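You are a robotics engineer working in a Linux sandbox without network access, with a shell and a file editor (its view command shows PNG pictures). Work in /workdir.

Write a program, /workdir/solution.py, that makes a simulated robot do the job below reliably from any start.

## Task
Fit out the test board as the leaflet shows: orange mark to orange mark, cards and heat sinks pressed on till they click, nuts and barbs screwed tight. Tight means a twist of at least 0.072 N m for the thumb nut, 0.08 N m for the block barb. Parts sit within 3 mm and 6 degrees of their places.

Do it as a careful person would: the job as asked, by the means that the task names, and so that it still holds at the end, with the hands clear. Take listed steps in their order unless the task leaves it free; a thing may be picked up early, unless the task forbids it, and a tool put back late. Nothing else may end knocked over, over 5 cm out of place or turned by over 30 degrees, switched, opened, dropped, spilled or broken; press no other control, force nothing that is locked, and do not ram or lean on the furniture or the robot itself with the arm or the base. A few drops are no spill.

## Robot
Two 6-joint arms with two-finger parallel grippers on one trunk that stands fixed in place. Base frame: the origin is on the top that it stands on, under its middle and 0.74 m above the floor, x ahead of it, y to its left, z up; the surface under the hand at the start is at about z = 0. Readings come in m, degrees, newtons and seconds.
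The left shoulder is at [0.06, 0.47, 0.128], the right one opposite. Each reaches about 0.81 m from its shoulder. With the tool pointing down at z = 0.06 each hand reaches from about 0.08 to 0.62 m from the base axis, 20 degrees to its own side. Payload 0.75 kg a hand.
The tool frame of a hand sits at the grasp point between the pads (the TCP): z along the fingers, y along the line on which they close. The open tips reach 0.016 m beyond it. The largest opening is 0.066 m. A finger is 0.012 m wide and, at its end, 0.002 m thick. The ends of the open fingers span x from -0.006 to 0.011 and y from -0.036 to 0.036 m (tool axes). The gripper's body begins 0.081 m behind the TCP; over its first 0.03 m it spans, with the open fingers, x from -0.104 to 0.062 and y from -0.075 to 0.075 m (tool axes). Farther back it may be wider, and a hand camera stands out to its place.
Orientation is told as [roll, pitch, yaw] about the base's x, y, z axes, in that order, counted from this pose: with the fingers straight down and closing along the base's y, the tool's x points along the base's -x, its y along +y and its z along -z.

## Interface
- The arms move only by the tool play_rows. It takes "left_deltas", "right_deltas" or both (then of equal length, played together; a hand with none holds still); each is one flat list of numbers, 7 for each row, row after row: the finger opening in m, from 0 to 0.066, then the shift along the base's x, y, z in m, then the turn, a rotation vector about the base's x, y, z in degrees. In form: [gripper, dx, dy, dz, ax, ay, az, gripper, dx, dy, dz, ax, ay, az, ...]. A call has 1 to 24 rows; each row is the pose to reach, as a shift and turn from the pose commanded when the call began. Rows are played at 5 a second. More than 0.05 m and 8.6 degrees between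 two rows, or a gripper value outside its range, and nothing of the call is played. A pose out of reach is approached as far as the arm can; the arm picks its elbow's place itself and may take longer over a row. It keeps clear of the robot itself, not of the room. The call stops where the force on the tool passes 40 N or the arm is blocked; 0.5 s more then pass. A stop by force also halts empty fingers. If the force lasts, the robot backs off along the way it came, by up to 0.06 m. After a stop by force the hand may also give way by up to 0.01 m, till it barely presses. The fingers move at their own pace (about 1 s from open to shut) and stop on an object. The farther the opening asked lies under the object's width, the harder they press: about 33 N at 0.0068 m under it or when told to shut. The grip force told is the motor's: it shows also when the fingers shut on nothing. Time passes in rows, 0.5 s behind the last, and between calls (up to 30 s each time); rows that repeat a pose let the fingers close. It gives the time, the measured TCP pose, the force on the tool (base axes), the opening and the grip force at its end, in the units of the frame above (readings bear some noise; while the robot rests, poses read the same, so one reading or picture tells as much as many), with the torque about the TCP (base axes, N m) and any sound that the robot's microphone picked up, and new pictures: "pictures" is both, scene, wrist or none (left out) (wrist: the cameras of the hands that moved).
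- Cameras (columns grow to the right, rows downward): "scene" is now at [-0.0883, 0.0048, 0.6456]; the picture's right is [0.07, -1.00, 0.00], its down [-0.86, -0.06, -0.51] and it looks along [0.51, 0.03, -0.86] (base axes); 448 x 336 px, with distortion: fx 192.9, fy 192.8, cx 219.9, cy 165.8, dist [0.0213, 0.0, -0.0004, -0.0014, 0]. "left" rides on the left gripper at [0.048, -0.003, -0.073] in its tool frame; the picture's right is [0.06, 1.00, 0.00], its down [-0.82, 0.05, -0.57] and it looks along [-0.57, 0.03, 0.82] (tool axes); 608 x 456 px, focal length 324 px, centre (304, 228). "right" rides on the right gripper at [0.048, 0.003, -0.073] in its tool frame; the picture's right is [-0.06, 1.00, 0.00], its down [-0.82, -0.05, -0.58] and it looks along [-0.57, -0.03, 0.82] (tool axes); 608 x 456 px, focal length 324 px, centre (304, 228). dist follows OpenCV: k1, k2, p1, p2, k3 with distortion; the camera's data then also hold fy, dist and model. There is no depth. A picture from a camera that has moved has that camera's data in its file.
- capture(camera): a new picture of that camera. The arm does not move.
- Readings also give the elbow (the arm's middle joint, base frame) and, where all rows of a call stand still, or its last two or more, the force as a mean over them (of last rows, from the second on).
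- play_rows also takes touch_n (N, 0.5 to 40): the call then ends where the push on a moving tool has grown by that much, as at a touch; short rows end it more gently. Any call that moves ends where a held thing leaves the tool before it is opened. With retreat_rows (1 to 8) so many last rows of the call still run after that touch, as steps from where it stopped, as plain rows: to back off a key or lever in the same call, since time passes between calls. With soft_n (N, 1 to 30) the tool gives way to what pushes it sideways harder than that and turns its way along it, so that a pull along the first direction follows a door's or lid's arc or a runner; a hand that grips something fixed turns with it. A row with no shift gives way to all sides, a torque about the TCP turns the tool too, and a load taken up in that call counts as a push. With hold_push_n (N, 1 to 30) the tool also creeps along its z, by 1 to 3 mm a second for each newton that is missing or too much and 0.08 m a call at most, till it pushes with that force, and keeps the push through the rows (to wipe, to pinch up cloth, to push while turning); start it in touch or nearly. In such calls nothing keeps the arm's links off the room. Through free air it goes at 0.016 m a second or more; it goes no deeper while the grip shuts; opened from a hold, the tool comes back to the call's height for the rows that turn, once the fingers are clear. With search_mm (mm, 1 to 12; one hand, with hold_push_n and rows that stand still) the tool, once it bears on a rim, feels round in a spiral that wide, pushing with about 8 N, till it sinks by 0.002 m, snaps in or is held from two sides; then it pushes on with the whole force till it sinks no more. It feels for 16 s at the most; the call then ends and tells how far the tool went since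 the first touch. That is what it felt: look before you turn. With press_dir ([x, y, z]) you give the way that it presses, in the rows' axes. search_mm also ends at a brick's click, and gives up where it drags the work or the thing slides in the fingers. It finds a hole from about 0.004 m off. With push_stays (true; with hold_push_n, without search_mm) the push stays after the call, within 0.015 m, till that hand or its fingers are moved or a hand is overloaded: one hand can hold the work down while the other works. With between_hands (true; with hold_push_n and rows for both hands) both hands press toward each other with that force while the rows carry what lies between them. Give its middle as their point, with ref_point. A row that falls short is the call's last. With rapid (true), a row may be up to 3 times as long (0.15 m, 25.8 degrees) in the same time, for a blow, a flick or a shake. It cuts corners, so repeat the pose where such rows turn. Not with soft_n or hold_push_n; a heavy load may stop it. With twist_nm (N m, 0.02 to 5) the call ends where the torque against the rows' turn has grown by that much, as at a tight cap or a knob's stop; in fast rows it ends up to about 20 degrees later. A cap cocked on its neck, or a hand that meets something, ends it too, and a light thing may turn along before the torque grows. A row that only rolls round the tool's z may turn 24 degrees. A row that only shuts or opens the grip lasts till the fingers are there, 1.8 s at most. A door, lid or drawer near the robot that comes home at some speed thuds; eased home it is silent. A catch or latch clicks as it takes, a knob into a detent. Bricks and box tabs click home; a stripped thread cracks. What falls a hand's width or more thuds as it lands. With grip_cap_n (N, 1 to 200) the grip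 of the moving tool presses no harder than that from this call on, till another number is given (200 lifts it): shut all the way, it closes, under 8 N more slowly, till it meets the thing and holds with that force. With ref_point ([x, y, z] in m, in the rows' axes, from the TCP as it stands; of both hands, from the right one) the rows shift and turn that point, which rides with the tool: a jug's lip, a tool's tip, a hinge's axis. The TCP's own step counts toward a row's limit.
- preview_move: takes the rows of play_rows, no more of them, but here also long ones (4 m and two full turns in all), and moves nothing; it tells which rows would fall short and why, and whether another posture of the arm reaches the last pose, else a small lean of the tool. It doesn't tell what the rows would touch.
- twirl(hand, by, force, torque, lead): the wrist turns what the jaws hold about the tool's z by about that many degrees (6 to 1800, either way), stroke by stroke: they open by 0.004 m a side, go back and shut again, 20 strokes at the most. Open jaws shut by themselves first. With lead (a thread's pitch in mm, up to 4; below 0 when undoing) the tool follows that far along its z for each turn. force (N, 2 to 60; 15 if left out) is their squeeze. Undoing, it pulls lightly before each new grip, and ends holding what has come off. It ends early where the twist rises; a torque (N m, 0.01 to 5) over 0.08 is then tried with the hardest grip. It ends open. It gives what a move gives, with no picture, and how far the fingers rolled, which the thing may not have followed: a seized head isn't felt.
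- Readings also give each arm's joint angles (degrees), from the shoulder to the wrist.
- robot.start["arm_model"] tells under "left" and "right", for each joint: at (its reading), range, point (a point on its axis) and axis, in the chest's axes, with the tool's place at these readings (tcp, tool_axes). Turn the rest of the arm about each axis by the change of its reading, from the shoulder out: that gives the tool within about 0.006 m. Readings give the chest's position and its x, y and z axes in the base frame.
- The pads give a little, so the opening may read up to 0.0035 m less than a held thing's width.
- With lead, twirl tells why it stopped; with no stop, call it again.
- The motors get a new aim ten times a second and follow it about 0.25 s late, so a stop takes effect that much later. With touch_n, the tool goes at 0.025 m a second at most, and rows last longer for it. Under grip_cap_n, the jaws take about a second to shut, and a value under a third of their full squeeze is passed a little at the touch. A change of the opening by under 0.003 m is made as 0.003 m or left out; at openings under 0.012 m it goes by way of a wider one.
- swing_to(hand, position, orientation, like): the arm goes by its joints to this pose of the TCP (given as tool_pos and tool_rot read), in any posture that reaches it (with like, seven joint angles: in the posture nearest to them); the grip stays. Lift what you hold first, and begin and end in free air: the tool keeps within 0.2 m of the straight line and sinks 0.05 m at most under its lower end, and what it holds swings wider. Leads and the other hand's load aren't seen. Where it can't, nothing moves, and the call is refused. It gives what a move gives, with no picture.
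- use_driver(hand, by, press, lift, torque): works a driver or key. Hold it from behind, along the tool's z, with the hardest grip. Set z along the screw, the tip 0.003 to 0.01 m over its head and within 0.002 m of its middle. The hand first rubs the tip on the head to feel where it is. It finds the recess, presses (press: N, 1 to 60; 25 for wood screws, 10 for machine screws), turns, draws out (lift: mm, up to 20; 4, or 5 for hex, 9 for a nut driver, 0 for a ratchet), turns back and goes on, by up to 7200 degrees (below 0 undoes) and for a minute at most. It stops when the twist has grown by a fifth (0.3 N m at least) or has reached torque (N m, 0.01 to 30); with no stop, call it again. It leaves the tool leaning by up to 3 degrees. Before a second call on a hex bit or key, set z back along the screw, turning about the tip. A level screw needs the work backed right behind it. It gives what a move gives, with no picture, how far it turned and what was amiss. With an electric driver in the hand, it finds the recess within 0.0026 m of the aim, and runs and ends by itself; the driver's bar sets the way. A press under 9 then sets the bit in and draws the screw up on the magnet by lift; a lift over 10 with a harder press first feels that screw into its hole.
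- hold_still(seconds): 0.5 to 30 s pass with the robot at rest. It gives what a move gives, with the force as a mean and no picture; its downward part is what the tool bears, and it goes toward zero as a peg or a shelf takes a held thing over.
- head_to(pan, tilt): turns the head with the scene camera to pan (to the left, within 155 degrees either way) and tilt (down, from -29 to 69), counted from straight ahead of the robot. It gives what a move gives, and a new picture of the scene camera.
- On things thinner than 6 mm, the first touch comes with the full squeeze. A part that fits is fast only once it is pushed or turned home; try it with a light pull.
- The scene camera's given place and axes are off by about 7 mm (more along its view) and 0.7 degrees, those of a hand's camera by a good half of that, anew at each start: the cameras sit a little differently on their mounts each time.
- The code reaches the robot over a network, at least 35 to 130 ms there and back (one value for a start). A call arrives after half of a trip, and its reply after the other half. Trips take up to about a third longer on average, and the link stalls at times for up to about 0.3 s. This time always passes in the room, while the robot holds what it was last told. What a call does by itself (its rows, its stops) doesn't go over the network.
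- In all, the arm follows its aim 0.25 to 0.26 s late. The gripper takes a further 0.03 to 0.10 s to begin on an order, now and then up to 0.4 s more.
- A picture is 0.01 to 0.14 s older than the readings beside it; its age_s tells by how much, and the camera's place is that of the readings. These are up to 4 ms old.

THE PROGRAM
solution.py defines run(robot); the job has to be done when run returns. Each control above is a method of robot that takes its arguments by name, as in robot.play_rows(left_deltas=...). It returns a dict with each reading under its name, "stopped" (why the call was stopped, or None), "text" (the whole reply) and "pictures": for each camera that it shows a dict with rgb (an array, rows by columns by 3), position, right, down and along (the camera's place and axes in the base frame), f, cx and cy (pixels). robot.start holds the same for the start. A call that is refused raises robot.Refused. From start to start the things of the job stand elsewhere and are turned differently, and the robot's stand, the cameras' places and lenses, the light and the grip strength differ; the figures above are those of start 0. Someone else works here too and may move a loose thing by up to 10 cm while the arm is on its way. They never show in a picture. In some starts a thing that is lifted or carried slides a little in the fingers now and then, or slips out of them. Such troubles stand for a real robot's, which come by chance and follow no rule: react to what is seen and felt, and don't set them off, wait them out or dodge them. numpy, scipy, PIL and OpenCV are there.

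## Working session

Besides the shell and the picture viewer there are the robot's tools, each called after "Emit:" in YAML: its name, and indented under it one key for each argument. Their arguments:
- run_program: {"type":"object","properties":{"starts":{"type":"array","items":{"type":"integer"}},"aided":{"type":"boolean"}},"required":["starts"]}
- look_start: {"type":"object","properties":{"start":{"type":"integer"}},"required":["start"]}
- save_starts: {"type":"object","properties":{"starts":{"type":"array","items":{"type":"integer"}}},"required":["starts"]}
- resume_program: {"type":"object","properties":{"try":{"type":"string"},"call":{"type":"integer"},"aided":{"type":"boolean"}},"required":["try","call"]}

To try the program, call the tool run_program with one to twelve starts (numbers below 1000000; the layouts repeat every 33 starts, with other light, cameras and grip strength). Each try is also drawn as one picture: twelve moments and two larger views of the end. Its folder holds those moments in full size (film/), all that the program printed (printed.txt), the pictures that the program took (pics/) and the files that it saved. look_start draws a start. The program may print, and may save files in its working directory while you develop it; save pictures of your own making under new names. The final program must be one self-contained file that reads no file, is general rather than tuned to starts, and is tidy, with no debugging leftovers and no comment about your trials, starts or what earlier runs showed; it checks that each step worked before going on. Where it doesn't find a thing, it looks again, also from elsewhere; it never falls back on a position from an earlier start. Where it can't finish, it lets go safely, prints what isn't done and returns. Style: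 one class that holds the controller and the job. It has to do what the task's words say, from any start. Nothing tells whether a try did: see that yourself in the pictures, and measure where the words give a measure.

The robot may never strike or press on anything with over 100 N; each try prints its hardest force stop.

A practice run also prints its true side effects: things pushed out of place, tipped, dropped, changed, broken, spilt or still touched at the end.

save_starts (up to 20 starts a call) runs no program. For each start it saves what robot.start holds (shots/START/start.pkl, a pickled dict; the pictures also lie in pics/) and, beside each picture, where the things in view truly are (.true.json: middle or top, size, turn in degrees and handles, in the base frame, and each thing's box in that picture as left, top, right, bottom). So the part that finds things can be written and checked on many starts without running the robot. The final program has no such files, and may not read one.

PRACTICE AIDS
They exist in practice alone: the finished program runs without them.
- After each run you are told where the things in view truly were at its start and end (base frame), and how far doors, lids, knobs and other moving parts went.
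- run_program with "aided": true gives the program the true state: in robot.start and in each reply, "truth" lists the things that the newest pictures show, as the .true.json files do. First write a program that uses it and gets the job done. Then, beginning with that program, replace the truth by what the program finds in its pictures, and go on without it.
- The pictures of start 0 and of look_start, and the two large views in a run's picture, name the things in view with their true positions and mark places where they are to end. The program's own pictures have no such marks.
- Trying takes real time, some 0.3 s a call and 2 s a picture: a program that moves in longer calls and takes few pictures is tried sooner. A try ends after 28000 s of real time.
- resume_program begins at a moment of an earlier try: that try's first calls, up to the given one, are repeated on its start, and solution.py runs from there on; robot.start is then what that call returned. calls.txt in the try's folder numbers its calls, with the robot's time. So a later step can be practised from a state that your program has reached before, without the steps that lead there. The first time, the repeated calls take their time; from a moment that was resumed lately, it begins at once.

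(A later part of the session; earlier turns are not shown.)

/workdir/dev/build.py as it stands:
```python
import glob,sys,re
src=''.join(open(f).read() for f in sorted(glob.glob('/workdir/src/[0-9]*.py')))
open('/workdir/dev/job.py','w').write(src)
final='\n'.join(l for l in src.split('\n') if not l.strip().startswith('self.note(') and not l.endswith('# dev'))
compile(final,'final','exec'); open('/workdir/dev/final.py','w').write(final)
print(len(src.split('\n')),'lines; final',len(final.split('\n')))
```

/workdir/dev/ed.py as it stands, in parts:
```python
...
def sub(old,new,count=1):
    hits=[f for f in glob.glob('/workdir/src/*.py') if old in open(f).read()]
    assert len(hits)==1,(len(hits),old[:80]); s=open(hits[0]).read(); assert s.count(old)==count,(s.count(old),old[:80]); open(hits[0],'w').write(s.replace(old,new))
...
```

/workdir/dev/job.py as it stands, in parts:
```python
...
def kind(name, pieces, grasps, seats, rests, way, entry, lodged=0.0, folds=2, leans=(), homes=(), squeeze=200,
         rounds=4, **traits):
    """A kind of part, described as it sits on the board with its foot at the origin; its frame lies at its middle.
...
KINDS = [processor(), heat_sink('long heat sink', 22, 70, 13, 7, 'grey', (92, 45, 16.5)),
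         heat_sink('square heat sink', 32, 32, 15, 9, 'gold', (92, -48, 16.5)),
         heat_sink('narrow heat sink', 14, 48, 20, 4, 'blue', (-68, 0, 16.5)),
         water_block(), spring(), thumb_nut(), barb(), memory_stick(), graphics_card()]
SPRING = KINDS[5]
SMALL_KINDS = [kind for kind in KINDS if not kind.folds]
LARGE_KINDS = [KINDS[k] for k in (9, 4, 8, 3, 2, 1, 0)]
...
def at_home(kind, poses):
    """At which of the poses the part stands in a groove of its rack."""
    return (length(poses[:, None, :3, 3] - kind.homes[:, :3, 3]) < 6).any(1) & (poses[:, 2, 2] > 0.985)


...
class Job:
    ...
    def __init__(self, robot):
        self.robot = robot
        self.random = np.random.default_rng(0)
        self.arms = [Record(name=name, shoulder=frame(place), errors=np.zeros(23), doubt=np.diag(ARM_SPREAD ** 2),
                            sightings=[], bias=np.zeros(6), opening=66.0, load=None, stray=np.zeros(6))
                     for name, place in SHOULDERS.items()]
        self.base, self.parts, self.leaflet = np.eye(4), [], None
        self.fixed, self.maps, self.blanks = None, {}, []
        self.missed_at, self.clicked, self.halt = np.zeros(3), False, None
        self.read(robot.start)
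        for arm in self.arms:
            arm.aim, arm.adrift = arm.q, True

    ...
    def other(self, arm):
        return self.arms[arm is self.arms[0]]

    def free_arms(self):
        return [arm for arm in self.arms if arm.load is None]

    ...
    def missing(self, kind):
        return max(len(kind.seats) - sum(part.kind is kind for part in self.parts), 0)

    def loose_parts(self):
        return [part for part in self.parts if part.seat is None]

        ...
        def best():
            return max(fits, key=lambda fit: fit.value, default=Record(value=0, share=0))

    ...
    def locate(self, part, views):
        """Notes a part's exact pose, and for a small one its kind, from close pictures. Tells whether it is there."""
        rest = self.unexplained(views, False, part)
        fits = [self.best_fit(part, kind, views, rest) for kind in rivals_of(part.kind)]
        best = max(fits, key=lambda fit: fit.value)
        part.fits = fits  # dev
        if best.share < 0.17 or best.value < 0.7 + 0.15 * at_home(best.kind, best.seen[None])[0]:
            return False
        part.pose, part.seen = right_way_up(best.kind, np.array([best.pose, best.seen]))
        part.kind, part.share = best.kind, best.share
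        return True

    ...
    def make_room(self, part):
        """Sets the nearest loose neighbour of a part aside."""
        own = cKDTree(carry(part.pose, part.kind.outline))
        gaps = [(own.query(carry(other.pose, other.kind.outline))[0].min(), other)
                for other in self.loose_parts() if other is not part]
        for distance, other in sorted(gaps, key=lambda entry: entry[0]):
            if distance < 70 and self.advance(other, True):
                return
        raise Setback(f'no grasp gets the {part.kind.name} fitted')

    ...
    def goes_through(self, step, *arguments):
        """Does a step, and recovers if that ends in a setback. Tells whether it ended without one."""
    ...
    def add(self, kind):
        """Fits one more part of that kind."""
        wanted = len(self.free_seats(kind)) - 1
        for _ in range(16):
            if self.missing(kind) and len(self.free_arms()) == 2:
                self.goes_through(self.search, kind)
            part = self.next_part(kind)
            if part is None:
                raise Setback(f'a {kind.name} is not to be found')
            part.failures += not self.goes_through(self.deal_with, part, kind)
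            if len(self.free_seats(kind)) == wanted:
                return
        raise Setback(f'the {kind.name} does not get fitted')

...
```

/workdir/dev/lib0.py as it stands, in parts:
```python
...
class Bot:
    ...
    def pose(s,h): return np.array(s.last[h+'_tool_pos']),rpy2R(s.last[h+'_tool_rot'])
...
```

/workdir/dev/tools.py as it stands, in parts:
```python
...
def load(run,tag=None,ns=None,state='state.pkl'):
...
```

```bash
cd /workdir; cat src/40_search.py; cat dev/e12.py
```

```text
# ------------------------------------------------------------------------------------ searching pictures for models

EXPLAINED, COVERED = 254, 255
CELL, LEVELS = 3, np.arange(3, 70, 8)


def colour_names(rgb):
    """Each pixel's place in COLOURS, with the light's cast taken out."""
    logs = np.log(cv2.GaussianBlur(rgb, (0, 0), 0.8) + np.float32(6))
    red, blue, bright = logs[..., 0] - logs[..., 1], logs[..., 2] - logs[..., 1], logs.max(-1)
    pale = (np.abs(red) < 0.12) & (np.abs(blue + 0.03) < 0.18) & (bright > 4.4)
    if pale.mean() > 0.05:
        red, blue = red - np.median(red[pale]), blue - np.median(blue[pale])
    glints = cv2.GaussianBlur(np.abs(bright - cv2.GaussianBlur(bright, (0, 0), 2)), (0, 0), 2) > 0.018
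    rules = {'blue': (blue > 0.13) & (red < -0.18), 'green': (red < -0.14) & (blue < 0.08),
             'red': (red > 0.4) & (blue > -0.25), 'orange': (red > 0.34) & (blue < -0.25),
             'gold': (blue < -0.26) & (glints | (blue + red < -0.62)), 'dark': bright < 4.3,
             'grey': (np.abs(red) < 0.14) & (np.abs(blue + 0.04) < 0.24)}
    return np.select(list(rules.values()), [COLOURS.index(name) for name in rules]).astype(np.uint8)


def outline_mask(view, bodies, rim=3):
    """The pixels that the bodies cover, and a rim around them."""
    mask = np.zeros(view.rgb.shape[:2], np.uint8)
    for model, T in bodies:
        for piece in model.pieces:
            corners = carry(T, piece.corners)
            depth = project(view, corners)[1]
            front = depth > 12
            share = ((depth[front, None] - 12) / (depth[front, None] - depth[~front]))[..., None]
            cut = (1 - share) * corners[front, None] + share * corners[~front]
            if front.any():
                pixels = project(view, np.vstack([corners[front], cut.reshape(-1, 3)]))[0]
                cv2.fillConvexPoly(mask, cv2.convexHull(pixels.round().astype(np.int32)), 1)
    return cv2.dilate(mask, np.ones((2 * rim + 1, 2 * rim + 1), np.uint8)) > 0


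def prepare(view):
    """Adds the maps that a search reads: the edges' doubled directions at two scales, and the colours."""
    if hasattr(view, 'fields'):
        return
    tone = tone_of(view).astype(np.float32)
    across, down = cv2.Sobel(tone, -1, 1, 0, scale=1 / 8), cv2.Sobel(tone, -1, 0, 1, scale=1 / 8)
    add = lambda image: cv2.transform(image, np.ones((1, 3)))
    doubled = np.dstack([add(across * across - down * down), add(2 * across * down)])
    size = cv2.magnitude(doubled[..., 0], doubled[..., 1]) + 1e-6
    covered = outline_mask(view, view.blockers)
    covered[[0, -1]] = covered[:, [0, -1]] = True
    strength = edge_strength(view, np.sqrt(size), tone[..., 1]) ** 2 * ~covered
    edges = np.dstack([doubled * (strength / size)[..., None], strength])
    view.fields = []
    for blur in (float(np.clip(550 / view.pose[2, 3], 2, 4)), 1.0):
        spread = cv2.GaussianBlur(edges, (0, 0), blur)
        view.fields.append((127 * spread[..., :2] / (spread[..., 2:] + 0.16 / blur)).astype(np.int8).reshape(-1, 2))
    edgy = np.uint8(length(spread[..., :2]) > 0.15)
    edges = view.fields[1].reshape(*edgy.shape, 2) * edgy[..., None] / np.float32(127)
    spread = cv2.GaussianBlur(np.dstack([edges, length(edges)]), (0, 0), 5)
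    view.edgy = cv2.dilate(255 * edgy, np.ones((7, 7), np.uint8))
    view.knotty = np.uint8(np.clip(850 * (spread[..., 2] - length(spread[..., :2])), 0, 255))
    view.colours = np.where(covered, COVERED, colour_names(view.rgb)).astype(np.uint8)


def strokes_in(view):
    """For each pixel and for eight directions: the strongest edge close by, from 0 to 255."""
    if not hasattr(view, 'strokes'):
        tone = tone_of(view).astype(np.float32)
        across, down = cv2.Sobel(tone, -1, 1, 0, scale=1 / 8), cv2.Sobel(tone, -1, 0, 1, scale=1 / 8)
        slopes = [length(across * float(np.cos(k * np.pi / 8)) + down * float(np.sin(k * np.pi / 8))) for k in range(8)]
        view.strokes = np.dstack([cv2.dilate(np.uint8(255 * edge_strength(view, slopes[k] - 2 * slopes[k - 4], tone[..., 1]) ** 2),
                                             np.ones((3, 3), np.uint8)) for k in range(8)]).reshape(-1, 8)
    return view.strokes


def masked(view, bodies, lined=(), rim=3):
    """A copy of the view in which a search passes over the bodies, and over the edges of the lined ones."""
    prepare(view)
    lines = np.zeros(view.rgb.shape[:2], np.uint8)
    for model, T in lined:
        columns, rows = edges_in_view(model, T, view)[1].round().astype(int).T
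        lines[rows, columns] = 1
    covered = outline_mask(view, bodies, rim) | (cv2.dilate(lines, np.ones((7, 7), np.uint8)) > 0)
    return Record(**{**vars(view), 'colours': np.maximum(view.colours, covered * np.uint8(EXPLAINED))})


def pixel_index(view, flat):
    """Where the rays (x / z and y / z in the camera's frame) fall in the flattened picture."""
    rows, columns = view.rgb.shape[:2]
    u, v = flat[0] * view.f + np.float32(view.centre[0] + 0.5), flat[1] * view.f + np.float32(view.centre[1] + 0.5)
    return np.clip(v, 0, rows - 1).astype(np.int32) * columns + np.clip(u, 0, columns - 1).astype(np.int32)


def aspect_of(sight):
    polar, azimuth = np.arccos(0.9999 * sight[..., 2]), np.arctan2(sight[..., 1], sight[..., 0])
    return (polar * 8 / np.pi).astype(int) * 16 + (azimuth * 7.999 / np.pi + 8).astype(int)


def aspects_of(model):
    """For 8 x 16 directions of sight: some of the model's visible edge points and of its coloured spots."""
    if not hasattr(model, 'aspects'):
        random, edges, skin = np.random.default_rng(0), model.edges, model.skin[model.skin[:, 6] > 0]
        edges, skin, lines, spots = random.permutation(edges)[:1200], random.permutation(skin)[:300], [], []
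        for polar, azimuth in (grid(range(8), range(-8, 8)) + 0.5) * np.pi / 8:
            sight = np.array([np.sin(polar) * np.cos(azimuth), np.sin(polar) * np.sin(azimuth), np.cos(polar)])
            left, right = edges[:, 6:9] @ sight, edges[:, 9:12] @ sight
            seen = edges[np.where(edges[:, 12] > 0, left * right < 0, np.maximum(left, right) > 0.12)][:300]
            seen = seen[~hidden_by(model, 2000 * sight, seen[:, :3])] if len(seen) else edges
            share = np.cumsum(seen[:, 13] * length(np.cross(seen[:, 3:6], sight)))
            lines.append(seen[np.searchsorted(share, (np.arange(56) + 0.5) / 56 * share[-1]), :6])
            seen = skin[skin[:, 3:6] @ sight > 0.25]
            seen = seen[~hidden_by(model, 2000 * sight, seen[:, :3])] if len(seen) else skin
            spots.append(np.resize(seen[:, [0, 1, 2, 6]], (24, 4)))
        model.aspects = np.float32(lines).transpose(0, 2, 1).copy(), np.float32(spots).transpose(0, 2, 1).copy()
    return model.aspects


def likeness(model, poses, views, fine):
    """How well the pictures bear out the model at each pose, by its edges and by its colours (each up to 1).

    fine: 0 goes by the edges' main direction around each point, 1 by that right at it, 2 by any edge close to it."""
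    lines, spots = aspects_of(model)
    sums, poses, size = np.zeros((4, len(poses))), np.float32(poses), length(model.corners).max()
    for view in views:
        back = np.float32(invert(view.pose))
        place = carry(back, poses[:, :3, 3])
        ahead = np.flatnonzero((np.abs(place[:, :2]) < place[:, 2:] * (0.94, 0.7) + size).all(1)
                               & (length(place) < 480 + size))
        if not len(ahead):
            continue
        prepare(view)
        axes, place = back[:3, :3] @ poses[ahead, :3, :3], place[ahead, :, None]
        aspect = aspect_of(unit(-(place * axes).sum(1)))
        weight = np.minimum(200 / length(place[..., 0]), 1.3) ** 2
        x, y, z = (axes @ lines[aspect, :3] + place).transpose(1, 0, 2)
        dx, dy, dz = (axes @ lines[aspect, 3:]).transpose(1, 0, 2)
        x, y = x / np.maximum(z, 1), y / np.maximum(z, 1)
        dx, dy, index = dx - x * dz, dy - y * dz, pixel_index(view, (x, y))
        behind = view.colours.take(index)
        shown = behind < EXPLAINED
        doubled = np.array([dy * dy - dx * dx, -2 * dx * dy]) * (shown / (dx * dx + dy * dy + np.float32(1e-6)))
        if fine < 2:
            match = (np.moveaxis(view.fields[fine].take(index, 0), -1, 0) * doubled).sum(0) / 127
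        else:
            match = strokes_in(view)[index, np.rint(np.arctan2(*doubled[::-1]) * 4 / np.pi).astype(int)] * shown / 255
        one_sided = ((match - (match.sum(1) / (shown.sum(1) + 1e-6))[:, None]) * doubled).mean(2)
        x, y, z = (axes @ spots[aspect, :3] + place).transpose(1, 0, 2)
        names = view.colours.take(pixel_index(view, (x / np.maximum(z, 1), y / np.maximum(z, 1))))
        sums[:, ahead] += weight * [match.mean(1) - 0.7 * np.hypot(*one_sided),
                                    shown.mean(1) + 0.15 * (behind == EXPLAINED).mean(1),
                                    (names == spots[aspect, 3]).mean(1), (names < EXPLAINED).mean(1)]
    return sums[0] / (sums[1] + 0.3), sums[2] / (sums[3] + 0.3)


def distinct(kind, poses, values, count, crowd=3):
    """The best of the poses that differ from each other, no more than a crowd in one place."""
    chosen = []
    while len(chosen) < count and len(values) and values.max() > 0:
        best = poses[np.argmax(values)]
        chosen.append(best)
        away, axes = length(poses[:, :3, 3] - best[:3, 3]), np.einsum('nij,ij->nj', poses[:, :3, :3], best[:3, :3])
        heading = (1, axes[:, 0], np.abs(axes[:, 0]))[kind.folds]
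        crowded = sum(length(pose[:3, 3] - best[:3, 3]) < 14 for pose in chosen) >= crowd
        alike = (away < (7 if crowd < count else 3)) & (axes[:, 2] > 0.85) & (heading > 0.85)
        values = np.where(alike | (away < 14) & crowded, 0, values)
    return np.reshape(chosen, (-1, 4, 4))


def climb(score, poses, spread, random, rounds=6):
    """Improves each of the poses by random steps of falling size. Gives the poses and their scores, best first."""
    for k in range(rounds):
        steps = random.normal(size=(len(poses), 60, 6)) * spread * 0.72 ** k * random.uniform(0.2, 1, (len(poses), 60, 1))
        steps[:, 0] = 0
        trials = nudged(poses[:, None], steps)
        values = score(trials.reshape(-1, 4, 4), int(k >= rounds // 2)).reshape(len(poses), -1)
        poses = trials[np.arange(len(poses)), values.argmax(1)]
    order = np.argsort(-values.max(1))
    return poses[order], values.max(1)[order]


def volume_of(views, name, region, levels):
    """The mean of one of the pictures' maps, from 0 to 1, in the cells of the region at each of the levels."""
    shape = tuple((np.ptp(region, axis=0) // CELL).astype(int))
    cells, sums = region[0] + CELL * grid(*map(range, shape)), np.zeros((len(levels), *shape, 2), np.float32)
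    for view in views:
        rays = np.c_[cells, np.zeros(len(cells))] - view.pose[:3, 3]
        near = ((length(rays) < 480) & (rays @ view.pose[:3, 2] > 60)).reshape(*shape, 1)
        image = np.dstack([getattr(view, name), np.full_like(view.colours, 255)]) * (view.colours < EXPLAINED)[..., None]
        for level, height in zip(sums, levels[levels < view.pose[2, 3] - 20]):
            level += near * from_above(view, image, region[0], shape, CELL, height)
    return sums[..., 0] / (sums[..., 1] + 100)


def knots_in(views, region):
    """The places where edges of all directions meet, as on a small part, and how strongly; strongest first."""
    knots = cv2.GaussianBlur(volume_of(views, 'knotty', region, np.array([10, 16, 26])).max(0), (0, 0), 1.3)
    cells = np.argwhere((knots == cv2.dilate(knots, np.ones((7, 7)))) & (knots > 0.25))
    order = np.argsort(-knots[tuple(cells.T)])
    return region[0] + CELL * cells[order], knots[tuple(cells[order].T)]


def orientations(kind):
    """The ways in which a part may lie, each as a list of its turns about the vertical."""
    for rest in [*kind.rests, *kind.leans]:
        folds = kind.folds if abs(rest[2, 2]) > 0.9 else 1
        turns = (round(2 * np.pi * kind.radius / 6) + 8) // folds if folds else 1
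        yield about(Z, np.arange(turns) * 2 * np.pi / turns / max(folds, 1)) @ rest


def dropped(kind, poses, ground, tips=False):
    """The poses, raised or lowered till the part rests on the ground. tips: it also tips over till it lies lowest."""
    poses, points = poses.copy(), np.float32(kind.outline[::len(kind.outline) // 100 + 1])
    ground = cv2.erode(ground, np.ones((5, 5), np.uint8))
    for part in np.array_split(poses, len(poses) // 2000 + 1):
        places = carry(np.float32(part), points)
        under = height_at(ground, places)
        lifts, rows = np.float32(under - places[..., 2]), np.flatnonzero(tips & (np.ptp(under, axis=1) > 2))
        levers = np.float32(places[rows, :, :2] - part[rows, None, :2, 3]).transpose(0, 2, 1)
        for size in (0.16, 0.08, 0.08, 0.04, 0.02) * bool(len(rows)):
            slopes = np.float32(size * grid((0, -1, 1), (0, -1, 1)))
            trials = lifts[rows, None] - slopes @ levers
            best = trials.max(2).argmin(1)
            lifts[rows] = trials[np.arange(len(rows)), best]
            part[rows] = nudged(part[rows], slopes[best] @ [(0, 0, 0, 0, -1, 0), (0, 0, 0, 1, 0, 0)])
        part[:, 2, 3] += lifts.max(1)
    return poses


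def poses_around(kind, place, reach):
    steps = grid(*[np.arange(-20, 21, 2)] * 2, [0])
    spots = frame(np.r_[place, 0] + steps[length(steps) < reach])
    return (spots[:, None] @ np.vstack(list(orientations(kind)))).reshape(-1, 4, 4)


def poses_on_edges(kind, views, region, most=20000):
    """The poses in the region at which the part's upper edges lie best on edges in the pictures."""
    reach, found = int(kind.radius / CELL) + 2, []
    volume = volume_of(views, 'edgy', region + CELL * reach * np.array([[-1], [1]]), LEVELS)
    rows, columns = np.array(volume.shape[1:]) - 2 * reach
    cells = np.c_[region[0] + CELL * grid(range(rows), range(columns)), np.zeros(rows * columns)]
    for turns in orientations(kind):
        points = aspects_of(kind.model)[0][aspect_of(turns[0, 2, :3]), :3, ::2].T
        for T in turns:
            places = carry(T, points) - carry(T, kind.model.corners)[:, 2].min() * Z
            steps = np.c_[np.clip(places[:, 2] // 8, 0, len(LEVELS) - 1), places[:, :2] / CELL + reach + 0.5]
            share = sum(volume[k, i:i + rows, j:j + columns] for k, i, j in steps.astype(int)).ravel() / len(steps)
            best = np.flatnonzero(share > 0.45)
            best = best[np.argsort(-share[best])[:4 * most // len(turns)]]
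            found.append((frame(cells[best]) @ T, share[best]))
    poses, shares = (np.concatenate(column) for column in zip(*found))
    return poses[np.argsort(-shares)[:most]]
"""benchmark of locate on small parts: real and false candidates"""
from tools import *
import re,multiprocessing as mp
def events():
    E=[]
    for d in sorted(glob.glob('/workdir/runs/'+os.environ.get('R','02[2-7]')+'_*')):
        if not os.path.exists(d+'/out.txt'): continue
        for line in open(d+'/out.txt'):
            m=re.match(r'\s*(\d+) (examined|not found|doubtful).*?(mounting spring|thumb nut|block barb) at \[(.*?)\]',line)
            if m:
                e=(os.path.basename(d),int(m.group(1)),m.group(3),np.array(m.group(4).split(),float))
                if sum(o[0]==e[0] and length(o[3]-e[3])<6 for o in E)<3: E.append(e)
    return E
def one(e):
    run,n,name,p=e
    try: V,st=load(run,ns=range(n-6,n+1))
    except Exception: return None
    V=V[-2:]
    if not V or V[-1].n!=n: return None
    j=dummy(st); j.parts=[Record(kind=KIND[k],pose=T,seat=s) for k,T,s in V[-1].parts]; R=np.random.default_rng(n)
    near=[q for q in j.parts if length(q.pose[:2,3]-p[:2])<9 and q.seat is None and not q.kind.folds]
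    part=near[0] if near else Record(kind=KIND[name],seat=None)
    part.pose=frame(p+np.r_[R.normal(0,3,2),0])
    t=time.process_time(); ok=j.locate(part,V); t=time.process_time()-t
    c=[(np.array(x['centre'])*1000+st.shift,x) for x in V[-1].truth if x['name'] in('mounting spring','thumb nut','block barb')]
    c=[(a,x) for a,x in c if length(a[:2]-p[:2])<14 and not any(q.seat is not None and length(q.pose[:3,3]-a)<5 for q in j.parts)]
    f=max(part.fits,key=lambda f:f.value); second=sorted(f.value for f in part.fits)[-2]
    if not hasattr(f,'seen'): return None
    real=bool(c); a,x=min(c,key=lambda c:length(c[0]-f.seen[:3,3])) if c else (None,None)
    tilt=np.degrees(np.arccos(np.clip(f.pose[2,2],-1,1)))
    right=real and f.kind.name==x['name'] and length(a-f.pose[:3,3])<2.5 and min(abs(tilt-x['tilt']),abs(180-tilt-x['tilt']) if x['name']=='mounting spring' else 99)<10
    return dict(run=run,n=n,p=p,ok=ok,real=real,right=right,value=f.value,second=second,share=f.share,t=t,kind=f.kind.name,seen=f.seen,true=x and (x['name'],a,x['tilt']),nv=len(V),tilt=tilt,extra=getattr(f,'extra',None))
if __name__=='__main__':
    E=events()
    if os.environ.get('HARD'):
        old=pickle.load(open('/tmp/e12_0.pk','rb')); keep={(r['run'],r['n']) for r in old if r['real'] and (not r['right'] or r['value']<0.8) or not r['real'] and r['value']>0.57}; E=[e for e in E if e[:2] in keep]
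    with mp.Pool(2) as P: R=[r for r in P.map(one,E,4) if r]
    pickle.dump(R,open('/tmp/e12_1.pk','wb'))
    good=np.array([r['value'] for r in R if r['right']]); false=np.array([r['value'] for r in R if not r['real']])
    print('right',len(good),np.percentile(good,[0,2,5,10,50]),'false',len(false),np.percentile(false,[50,90,95,98,100]),'wrong',sum(r['real'] and not r['right'] for r in R),'cpu %.1f'%np.mean([r['t'] for r in R]))
    ims=[]
    for r in R:
        if r['real'] and not(r['right'] and r['ok']) or not r['real'] and r['ok']:
            print(r['run'],r['n'],'ok' if r['ok'] else '--','real' if r['real'] else 'FALSE',r['kind'],'%.2f %.2f %.2f'%(r['value'],r['second'],r['share']),r['seen'][:3,3].round(1),'tilt %.0f'%r['tilt'],r['true'],r['nv'],r['extra'])
            V,st=load(r['run'],ns=range(r['n']-6,r['n']+1)); ims+=[crop(v,[(KIND[r['kind']].model,r['seen'])],r['p'],28,200,0.9) for v in V[-2:]]
    if ims: sheet(ims[:40],8)
```

```bash
cd /workdir/dev; cat > /tmp/s.py <<'E'
import pickle,numpy as np
for f in('/tmp/e12_1.pk','/tmp/e12_0.pk'):
    R=pickle.load(open(f,'rb'))
    print(f,len(R))
    if f.endswith('1.pk'):
        for r in sorted(R,key=lambda r:-r['value']):
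            if not r['real'] or r['value']<0.78: print(r['run'],r['n'],'real' if r['real'] else 'FALSE','right' if r['right'] else '',r['kind'],'%.2f %.2f %.2f'%(r['value'],r['second'],r['share']),r['seen'][:3,3].round(),'%.0f'%r['tilt'],r['nv'])
E
python3 /tmp/s.py; cat ../src/22_room.py | head -90
```

```text
/tmp/e12_1.pk 86
027_start2 110 real right block barb 0.78 0.51 0.47 [-139.  -97.   10.] 90 2
022_start0 448 real right thumb nut 0.77 0.63 0.40 [-110.   22.    8.] 90 2
022_start12 103 real right block barb 0.77 0.52 0.40 [-137. -337.   10.] 90 2
022_start0 100 real right thumb nut 0.77 0.60 0.41 [-110.   22.    8.] 90 2
026_start7 43 real right block barb 0.77 0.64 0.43 [ 130. -154.    9.] 90 2
027_start5 107 real right block barb 0.77 0.55 0.41 [-187. -166.   10.] 90 2
027_start23 959 real right thumb nut 0.77 0.60 0.40 [ 185. -228.    8.] 90 2
027_start14 1245 real right block barb 0.77 0.63 0.42 [-137. -292.   10.] 90 2
027_start23 993 real right thumb nut 0.76 0.71 0.41 [ 106. -218.    7.] 90 2
026_start1 1537 real right block barb 0.76 0.43 0.40 [ 23. -69.  27.] 74 2
027_start2 105 real right block barb 0.76 0.46 0.45 [ 167. -188.   10.] 90 2
027_start2 1022 real right block barb 0.75 0.48 0.37 [ 167. -187.   10.] 90 2
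027_start11 108 real right block barb 0.75 0.51 0.41 [ 180. -353.   10.] 90 2
027_start5 1122 real right block barb 0.75 0.47 0.39 [-187. -166.    9.] 90 2
022_start4 100 real right block barb 0.73 0.53 0.39 [ 122. -157.    9.] 90 2
027_start11 747 real right block barb 0.72 0.56 0.42 [ 181. -353.   10.] 90 2
027_start14 111 real right block barb 0.72 0.60 0.45 [-126. -352.   10.] 90 2
022_start0 276 real right thumb nut 0.72 0.61 0.40 [-110.   22.    8.] 90 2
026_start1 1073 real right block barb 0.69 0.49 0.43 [ 23. -68.  26.] 74 2
027_start20 678 FALSE  thumb nut 0.69 0.65 0.40 [ 117. -110.   39.] 97 2
022_start0 105 real right block barb 0.68 0.55 0.38 [  14. -299.   14.] 90 2
027_start11 818 real right thumb nut 0.67 0.63 0.32 [-109.   58.    9.] 90 2
027_start6 104 real right block barb 0.67 0.49 0.36 [ 116. -180.   10.] 90 2
026_start1 797 FALSE  mounting spring 0.66 0.61 0.38 [ 124. -109.   35.] 90 2
027_start20 281 FALSE  thumb nut 0.66 0.56 0.40 [ 100. -112.   39.] 86 2
026_start1 1709 FALSE  mounting spring 0.65 0.59 0.27 [ -26. -255.    9.] 90 2
027_start11 624 FALSE  thumb nut 0.65 0.53 0.29 [-77. 130.  13.] 90 2
026_start1 1422 FALSE  mounting spring 0.64 0.56 0.33 [203. 301.  16.] 90 2
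026_start1 356 FALSE  mounting spring 0.64 0.51 0.38 [202. 302.  15.] 87 2
026_start1 1591 FALSE  mounting spring 0.63 0.63 0.34 [ 104. -107.   33.] 90 2
027_start20 286 FALSE  mounting spring 0.63 0.57 0.28 [ 123. -111.   34.] 90 2
027_start20 882 FALSE  mounting spring 0.62 0.56 0.47 [103. -42.  19.] 80 2
026_start1 1573 FALSE  thumb nut 0.62 0.42 0.25 [-15. -31.  50.] 90 2
026_start1 1667 FALSE  mounting spring 0.61 0.58 0.27 [ -24. -255.    8.] 90 2
027_start20 862 FALSE  mounting spring 0.61 0.58 0.36 [ 122. -111.   36.] 90 2
022_start0 312 FALSE  mounting spring 0.61 0.58 0.41 [35. 67. 17.] 90 2
027_start20 782 FALSE  thumb nut 0.60 0.54 0.29 [ 123. -112.   36.] 90 2
026_start1 1671 FALSE  thumb nut 0.60 0.60 0.31 [ -26. -231.   13.] 90 2
027_start20 878 FALSE  thumb nut 0.60 0.54 0.35 [ 141. -130.   10.] 91 2
026_start1 875 FALSE  thumb nut 0.60 0.54 0.26 [174. 162.   9.] 90 2
026_start1 892 FALSE  mounting spring 0.59 0.54 0.28 [ 151. -132.   16.] 11 2
026_start1 529 real  mounting spring 0.59 0.55 0.31 [179. -90.   7.] 85 2
027_start20 854 FALSE  mounting spring 0.59 0.44 0.30 [ -13. -112.   26.] 90 2
027_start20 832 FALSE  mounting spring 0.59 0.51 0.34 [ 128. -112.   21.] 90 2
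027_start20 828 FALSE  mounting spring 0.59 0.55 0.32 [ 122. -113.   34.] 86 2
027_start11 112 real right block barb 0.59 0.49 0.33 [ 181. -353.    8.] 90 2
027_start20 97 FALSE  mounting spring 0.59 0.54 0.25 [-139. -311.    9.] 0 2
026_start1 1769 FALSE  mounting spring 0.59 0.57 0.24 [ -25. -255.   10.] 90 2
027_start11 672 FALSE  thumb nut 0.59 0.49 0.33 [103.  18.  28.] 90 2
026_start1 969 FALSE  thumb nut 0.59 0.50 0.27 [ -54. -115.   22.] 90 2
026_start1 734 FALSE  mounting spring 0.58 0.53 0.33 [157. 184.   6.] 90 2
026_start1 1431 FALSE  mounting spring 0.58 0.48 0.33 [154. 195.   8.] 2 2
026_start1 1524 FALSE  thumb nut 0.57 0.50 0.22 [-20.   8.  50.] 84 2
027_start20 706 FALSE  thumb nut 0.56 0.56 0.34 [ 119. -110.   37.] 88 2
026_start1 516 FALSE  mounting spring 0.55 0.40 0.30 [-18. -35.  42.] 90 2
027_start11 680 FALSE  mounting spring 0.55 0.51 0.28 [142.   7.  27.] 90 2
026_start1 1276 real  block barb 0.55 0.49 0.23 [ -1. -32.  65.] 0 2
026_start1 1082 FALSE  mounting spring 0.54 0.48 0.32 [46. 37. 47.] 14 2
026_start1 350 FALSE  thumb nut 0.54 0.52 0.26 [158. 181.   9.] 90 2
027_start11 104 real  thumb nut 0.53 0.52 0.36 [  74. -141.    9.] 108 2
026_start1 726 FALSE  mounting spring 0.53 0.53 0.30 [-67. 106.  21.] 90 2
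026_start1 1295 FALSE  mounting spring 0.53 0.47 0.30 [45. 33. 45.] 13 2
022_start4 104 real right block barb 0.53 0.44 0.36 [ -35. -336.   15.] 90 2
026_start1 365 FALSE  mounting spring 0.52 0.49 0.23 [ 152. -129.   14.] 0 2
026_start1 1327 FALSE  mounting spring 0.52 0.38 0.37 [-64. 104.  17.] 83 2
027_start20 114 FALSE  mounting spring 0.51 0.44 0.22 [ -88. -129.   16.] 13 2
026_start1 1271 real  block barb 0.49 0.43 0.22 [ 24. -65.  29.] 0 2
026_start1 1764 real  block barb 0.49 0.46 0.22 [41. 12. 24.] 90 2
027_start11 743 real  thumb nut 0.46 0.42 0.16 [  60. -138.   28.] 90 2
022_start4 140 real  block barb 0.46 0.37 0.25 [ -63. -322.   23.] 177 2
027_start20 249 real  thumb nut 0.44 0.42 0.18 [  14. -142.    9.] 90 2
027_start20 824 real  mounting spring 0.37 0.35 0.24 [ -17. -249.   29.] 5 2
027_start11 743 FALSE  mounting spring 0.04 0.04 0.00 [-355.  350.    9.] 0 2
/tmp/e12_0.pk 510
STUDS, MEMORY_ROWS = grid((44, -44), (40, -40)), (78, -78, 102, -102)
POSTS = [(92, 85), (92, 5), (92, -27), (92, -69), (-68, 29), (-68, -29)]
RACK_ROWS = (187, 219, 251, 283)


def slot(half):
    """A card slot along x, with a tower at each end."""
    return [box(2 * half, 8.4, (14, 21.7)), box((-half, 9 - half), 8.4, (14, 29.7)),
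            box((half - 9, half), 8.4, (14, 29.7))]


def trough(outer, inner, floor, top):
    """A block with a groove; outer and inner are each a range in x and one in y."""
    (x0, x1), (y0, y1), (a0, a1), (b0, b1) = *outer, *inner
    return [box(*outer, (0, floor), seen=False), box((x0, a0), (y0, y1), (0, top)), box((a1, x1), (y0, y1), (0, top)),
            box((x0, x1), (y0, b0), (0, top)), box((x0, x1), (b1, y1), (0, top))]


BOARD = build([
    box((-92, 156), 268, (0, 5)), box((-82, 146), 244, (5, BOARD_TOP)), box(51.4, 44, (14, 17.8)),
    box((82, 102), (12, 78), (14, 16.5)), box((77, 107), (-63, -33), (14, 16.5)), box((-74, -62), 44, (14, 16.5)),
    box((82, 122), (107, 118), (14, 27)), box((82, 136), (-119, -106), (14, 29)),
    *[drum(4, (14, 23.5), at) for at in POSTS], *[drum(8, (14, 26.8), at) for at in STUDS],
    *[drum(4, (14, 53.7), at) for at in STUDS], *placed(frame((134, 10, 0)) @ about(Z, np.pi / 2), slot(48.8)),
    *[piece for y in MEMORY_ROWS for piece in placed(frame(y * Y), slot(73))]], 3)
PCB = build(BOARD.pieces[1:], 200)
STORES = build([
    *[piece for y in RACK_ROWS for piece in trough(((-88, 72), (y - 16, y + 16)), ((-76, 60), (y - 4, y + 4)), 4, 18)],
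    *trough(((105, 149), (172, 348)), ((116, 134), (184, 336)), 4, 28),
    box((-85, 59), (-348, -172), (0, 4)), box((-73, -49), (-221, -195), (0, 14)),
    *[drum(3.4, (0, 10), at) for at in grid((-13, 27), (-197, -239, -281, -323))],
    *[piece for y in (-272, -318) for piece in ring(22, 14.2, (0, 10), (-58, y))]], 3)
RACK = build([box((-88, 72), (171, 299), (0, 18)), box((105, 149), (172, 348), (0, 28))], 200)
ROOM = build([box((-460, 440), (630, 640), (0, 3000)), box((432, 440), (-760, 640), (0, 3000)),
              box((-88, 160), (-760, -450), (0, 22)), box((-75, 145), (-760, -470), (0, 105)),
              box((215, 440), (-760, -580), (0, 280))], 200)
MAST = build([drum(96, (0, 50)), drum(80, (0, 110)), drum(60, (0, 900))], 200)
ARM_FOOT = build([drum(212, (-128, -116)), drum(136, (-128, -40)), box((-195, 0), 115, (-128, -55))], 200)
LEAFLET = build([solid(np.vstack([grid((-96, 96), (-210, 210), [0]), grid([52.5], (-210, 210), [265])]), seen=False),
                 mark([(-96.3, -210, 0), (-96.3, 210, 0), (52.2, 210, 265), (52.2, -210, 265)], (-0.87, 0, 0.49), 'grey')], 6)
# The leaflet may stand anywhere in here until it has been seen.
LEAFLET_ROOM = build([solid(np.vstack([grid((205, 440), (-275, 310), [0]), grid((355, 440), (-275, 310), [275])]))], 200)
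TABLE = np.array([(-360, -440), (415, 595)])
MAP_CORNER, MAP_SHAPE = np.array([-460, -760]), (900, 1400)
MARGINS = (0.8, 3, 7, 14, 24)

# ------------------------------------------------------------------------------------ the hands

TIP, PAD_MIDDLE = 16.0, 3.2


def finger(side):
    """One finger with its inner face at y = 0. The marks are the lines of its outline that the camera sees."""
    body = np.array([(-1.7, 0, TIP), (8.2, 0, TIP), (-1.7, 1.8, TIP), (8.2, 1.8, TIP), (15.3, 13, -15), (-10, 13, -15),
                     (-22, 0, -57), (26, 0, -57), (-22, 26, -57), (26, 26, -57), *grid((-22, 26), (0, 26), [-74])])
    lines = np.array([(body[3], body[4]), (body[1], body[0]), (body[0], (-13.3, 2.8, -30))])
    flip, toward = np.array([1, side, 1]), unit((48, 0, -73))
    return build([solid(body * flip, seen=False)], 2), build(
        [box(1, 1, (-300, -299), seen=False), *[mark(line * flip, toward) for line in lines]], 2)


def outline_points(model, spacing):
    """Points all over a model, about that far apart."""
    dense = build([solid(piece.corners) for piece in model.pieces if piece.normal is None], spacing / 2)
    points = np.vstack([dense.edges[:, :3], dense.skin[:, :3]])
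    return np.vstack([model.corners, points[np.unique(np.floor(points / spacing), axis=0, return_index=True)[1]]])


FINGERS, FINGER_LINES = ({side: finger(side)[k] for side in (-1, 1)} for k in (0, 1))
PALM = build([box(44, 152, (-99, -73)), box((-104, 25), 50, (-137, -96)), box((20, 66), 44, (-112, -66)),
              box(64, 64, (-225, -130))], 200)
UPPER = build([box(44, 56, (110, 270)), box((-25, 85), 96, (255, 325))], 200)
FORE = build([box(50, 96, (-25, 90)), box(56, 64, (90, 325))], 200)
FINGER_POINTS = np.vstack([points[(points[:, 2] <= high) & (points[:, 2] > low)] for points, high, low in (
    (outline_points(FINGERS[1], 3.5), TIP, 6), (outline_points(FINGERS[1], 8), 6, -25),
    (outline_points(FINGERS[1], 16), -25, -80))])
PALM_POINTS, UPPER_POINTS, FORE_POINTS = outline_points(PALM, 26), outline_points(UPPER, 70), outline_points(FORE, 70)
HAND_MARKS = np.array([(0, 0, TIP), (0, 75, -75), (0, -75, -75)])


def hand_points(opening):
    """Points on the hand, and for each the least margin (a place in MARGINS) that it keeps."""
    one = FINGER_POINTS + opening / 2 * Y
    points = np.vstack([one, one * (1, -1, 1), PALM_POINTS])
    return points, (points[:, 2] < 6).astype(int) + (points[:, 2] < -40)


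def off_own_body(arm, q):
    """Whether the robot, going by its readings, lets the hand be that near to the arm's foot and to the mast."""
    tools, clear = frame(SHOULDERS[arm.name]) @ forward(q), np.ones(len(q), bool)
```

```bash
cd /workdir; for d in runs/027_*; do tail -n 1 $d/out.txt; ls $d/w/*.png | wc -l; done; cat dev/ed.py; cat dev/lg.sh
```

```text
saved state.pkl 850 calls 1859 s real 189.9 s cpu, t 1273.8
306
saved state.pkl 1633 calls 3621 s real 188.9 s cpu, t 2384.4
372
saved state.pkl 1529 calls 3566 s real 124.0 s cpu, t 2388.2
336
saved state.pkl 917 calls 1976 s real 235.8 s cpu, t 1383.0
319
saved state.pkl 1587 calls 3622 s real 120.7 s cpu, t 2385.4
342
saved state.pkl 1523 calls 3429 s real 147.0 s cpu, t 2265.6
378
saved state.pkl 907 calls 2024 s real 117.8 s cpu, t 1373.5
243
saved state.pkl 587 calls 1207 s real 92.0 s cpu, t 797.8
180
import re,glob
def sub(old,new,count=1):
    hits=[f for f in glob.glob('/workdir/src/*.py') if old in open(f).read()]
    assert len(hits)==1,(len(hits),old[:80]); s=open(hits[0]).read(); assert s.count(old)==count,(s.count(old),old[:80]); open(hits[0],'w').write(s.replace(old,new))
def put(name,new):
    """replaces a whole def (method or function) by new text"""
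    hits=[]
    for f in glob.glob('/workdir/src/*.py'):
        s=open(f).read(); m=re.search(r'^( *)def %s\(.*?(?=\n\n+\1(?:def |# -----|class |[A-Z_]+(?:, [A-Z_]+)* = |# )|\n\n\ndef |\n*\Z)'%name,s,re.S|re.M)
        if m and len(m.group(1))==len(new.lstrip('\n'))-len(new.lstrip()): hits.append((f,s,m))
    assert len(hits)==1,(name,len(hits)); f,s,m=hits[0]; open(f,'w').write(s[:m.start()]+new.strip('\n')+s[m.end():])
#!/bin/bash
# lg.sh run [extra exclusion regex]
grep -v -E "^saved|stops so far: [0-9]+, the hardest at [0-9]+ N  $|stray \[${2:+|$2}" /workdir/runs/$1/out.txt | sed -e 's/; the commanded pose.*//' -e "s/stray change.*//" -e "s/{'stopped.*//" -e 's/-0\.0\b/0/g' -e 's/\b0\.0\b/0/g' -e 's/  */ /g' | cut -c1-230
```

```bash
cd /workdir/dev; cat > /tmp/x.py <<'E'
from ed import *
sub("""        if best.share < 0.17 or best.value < 0.7 + 0.15 * at_home(best.kind, best.seen[None])[0]:
            return False
""","""        trusted = not part.failures and any(part is known for known in self.parts)
        bar = 0.7 + 0.15 * at_home(best.kind, best.seen[None])[0] - max(0.13 * (best.kind is BARB), 0.07 * trusted)
        if best.share < 0.17 or best.value < bar:
            return False
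""")
sub("SPRING = KINDS[5]\n","SPRING, BARB = KINDS[5], KINDS[7]\n")
sub("""            if self.missing(kind) and len(self.free_arms()) == 2:
                self.goes_through(self.search, kind)
""","""            in_stock = any(part.kind is kind for part in self.loose_parts())
            if self.missing(kind) > in_stock * self.written_off.get(kind.name, 0) and len(self.free_arms()) == 2:
                self.goes_through(self.search, kind)
                self.written_off[kind.name] = self.missing(kind)
""")
sub("self.fixed, self.maps, self.blanks = None, {}, []","self.fixed, self.maps, self.blanks, self.written_off = None, {}, [], {}")
sub("""for other in self.loose_parts() if other is not part]
        for distance""","""for other in self.loose_parts() if other is not part and not at_home(other.kind, other.pose[None])[0]]
        for distance""")
E
PYTHONPATH=. python3 /tmp/x.py; python3 build.py; cd ..; cat solution.py; free -m
```

```text
2482 lines; final 2460
import sys; sys.path.insert(0,'/workdir/dev')
from x_base import *
def run(robot):
    Logged.patience=450; Logged.limit=2800
    Logged(robot).job()
               total        used        free      shared  buff/cache   available
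Mem:            3984         393        3347          13         500        3590
Swap:              0           0           0
```

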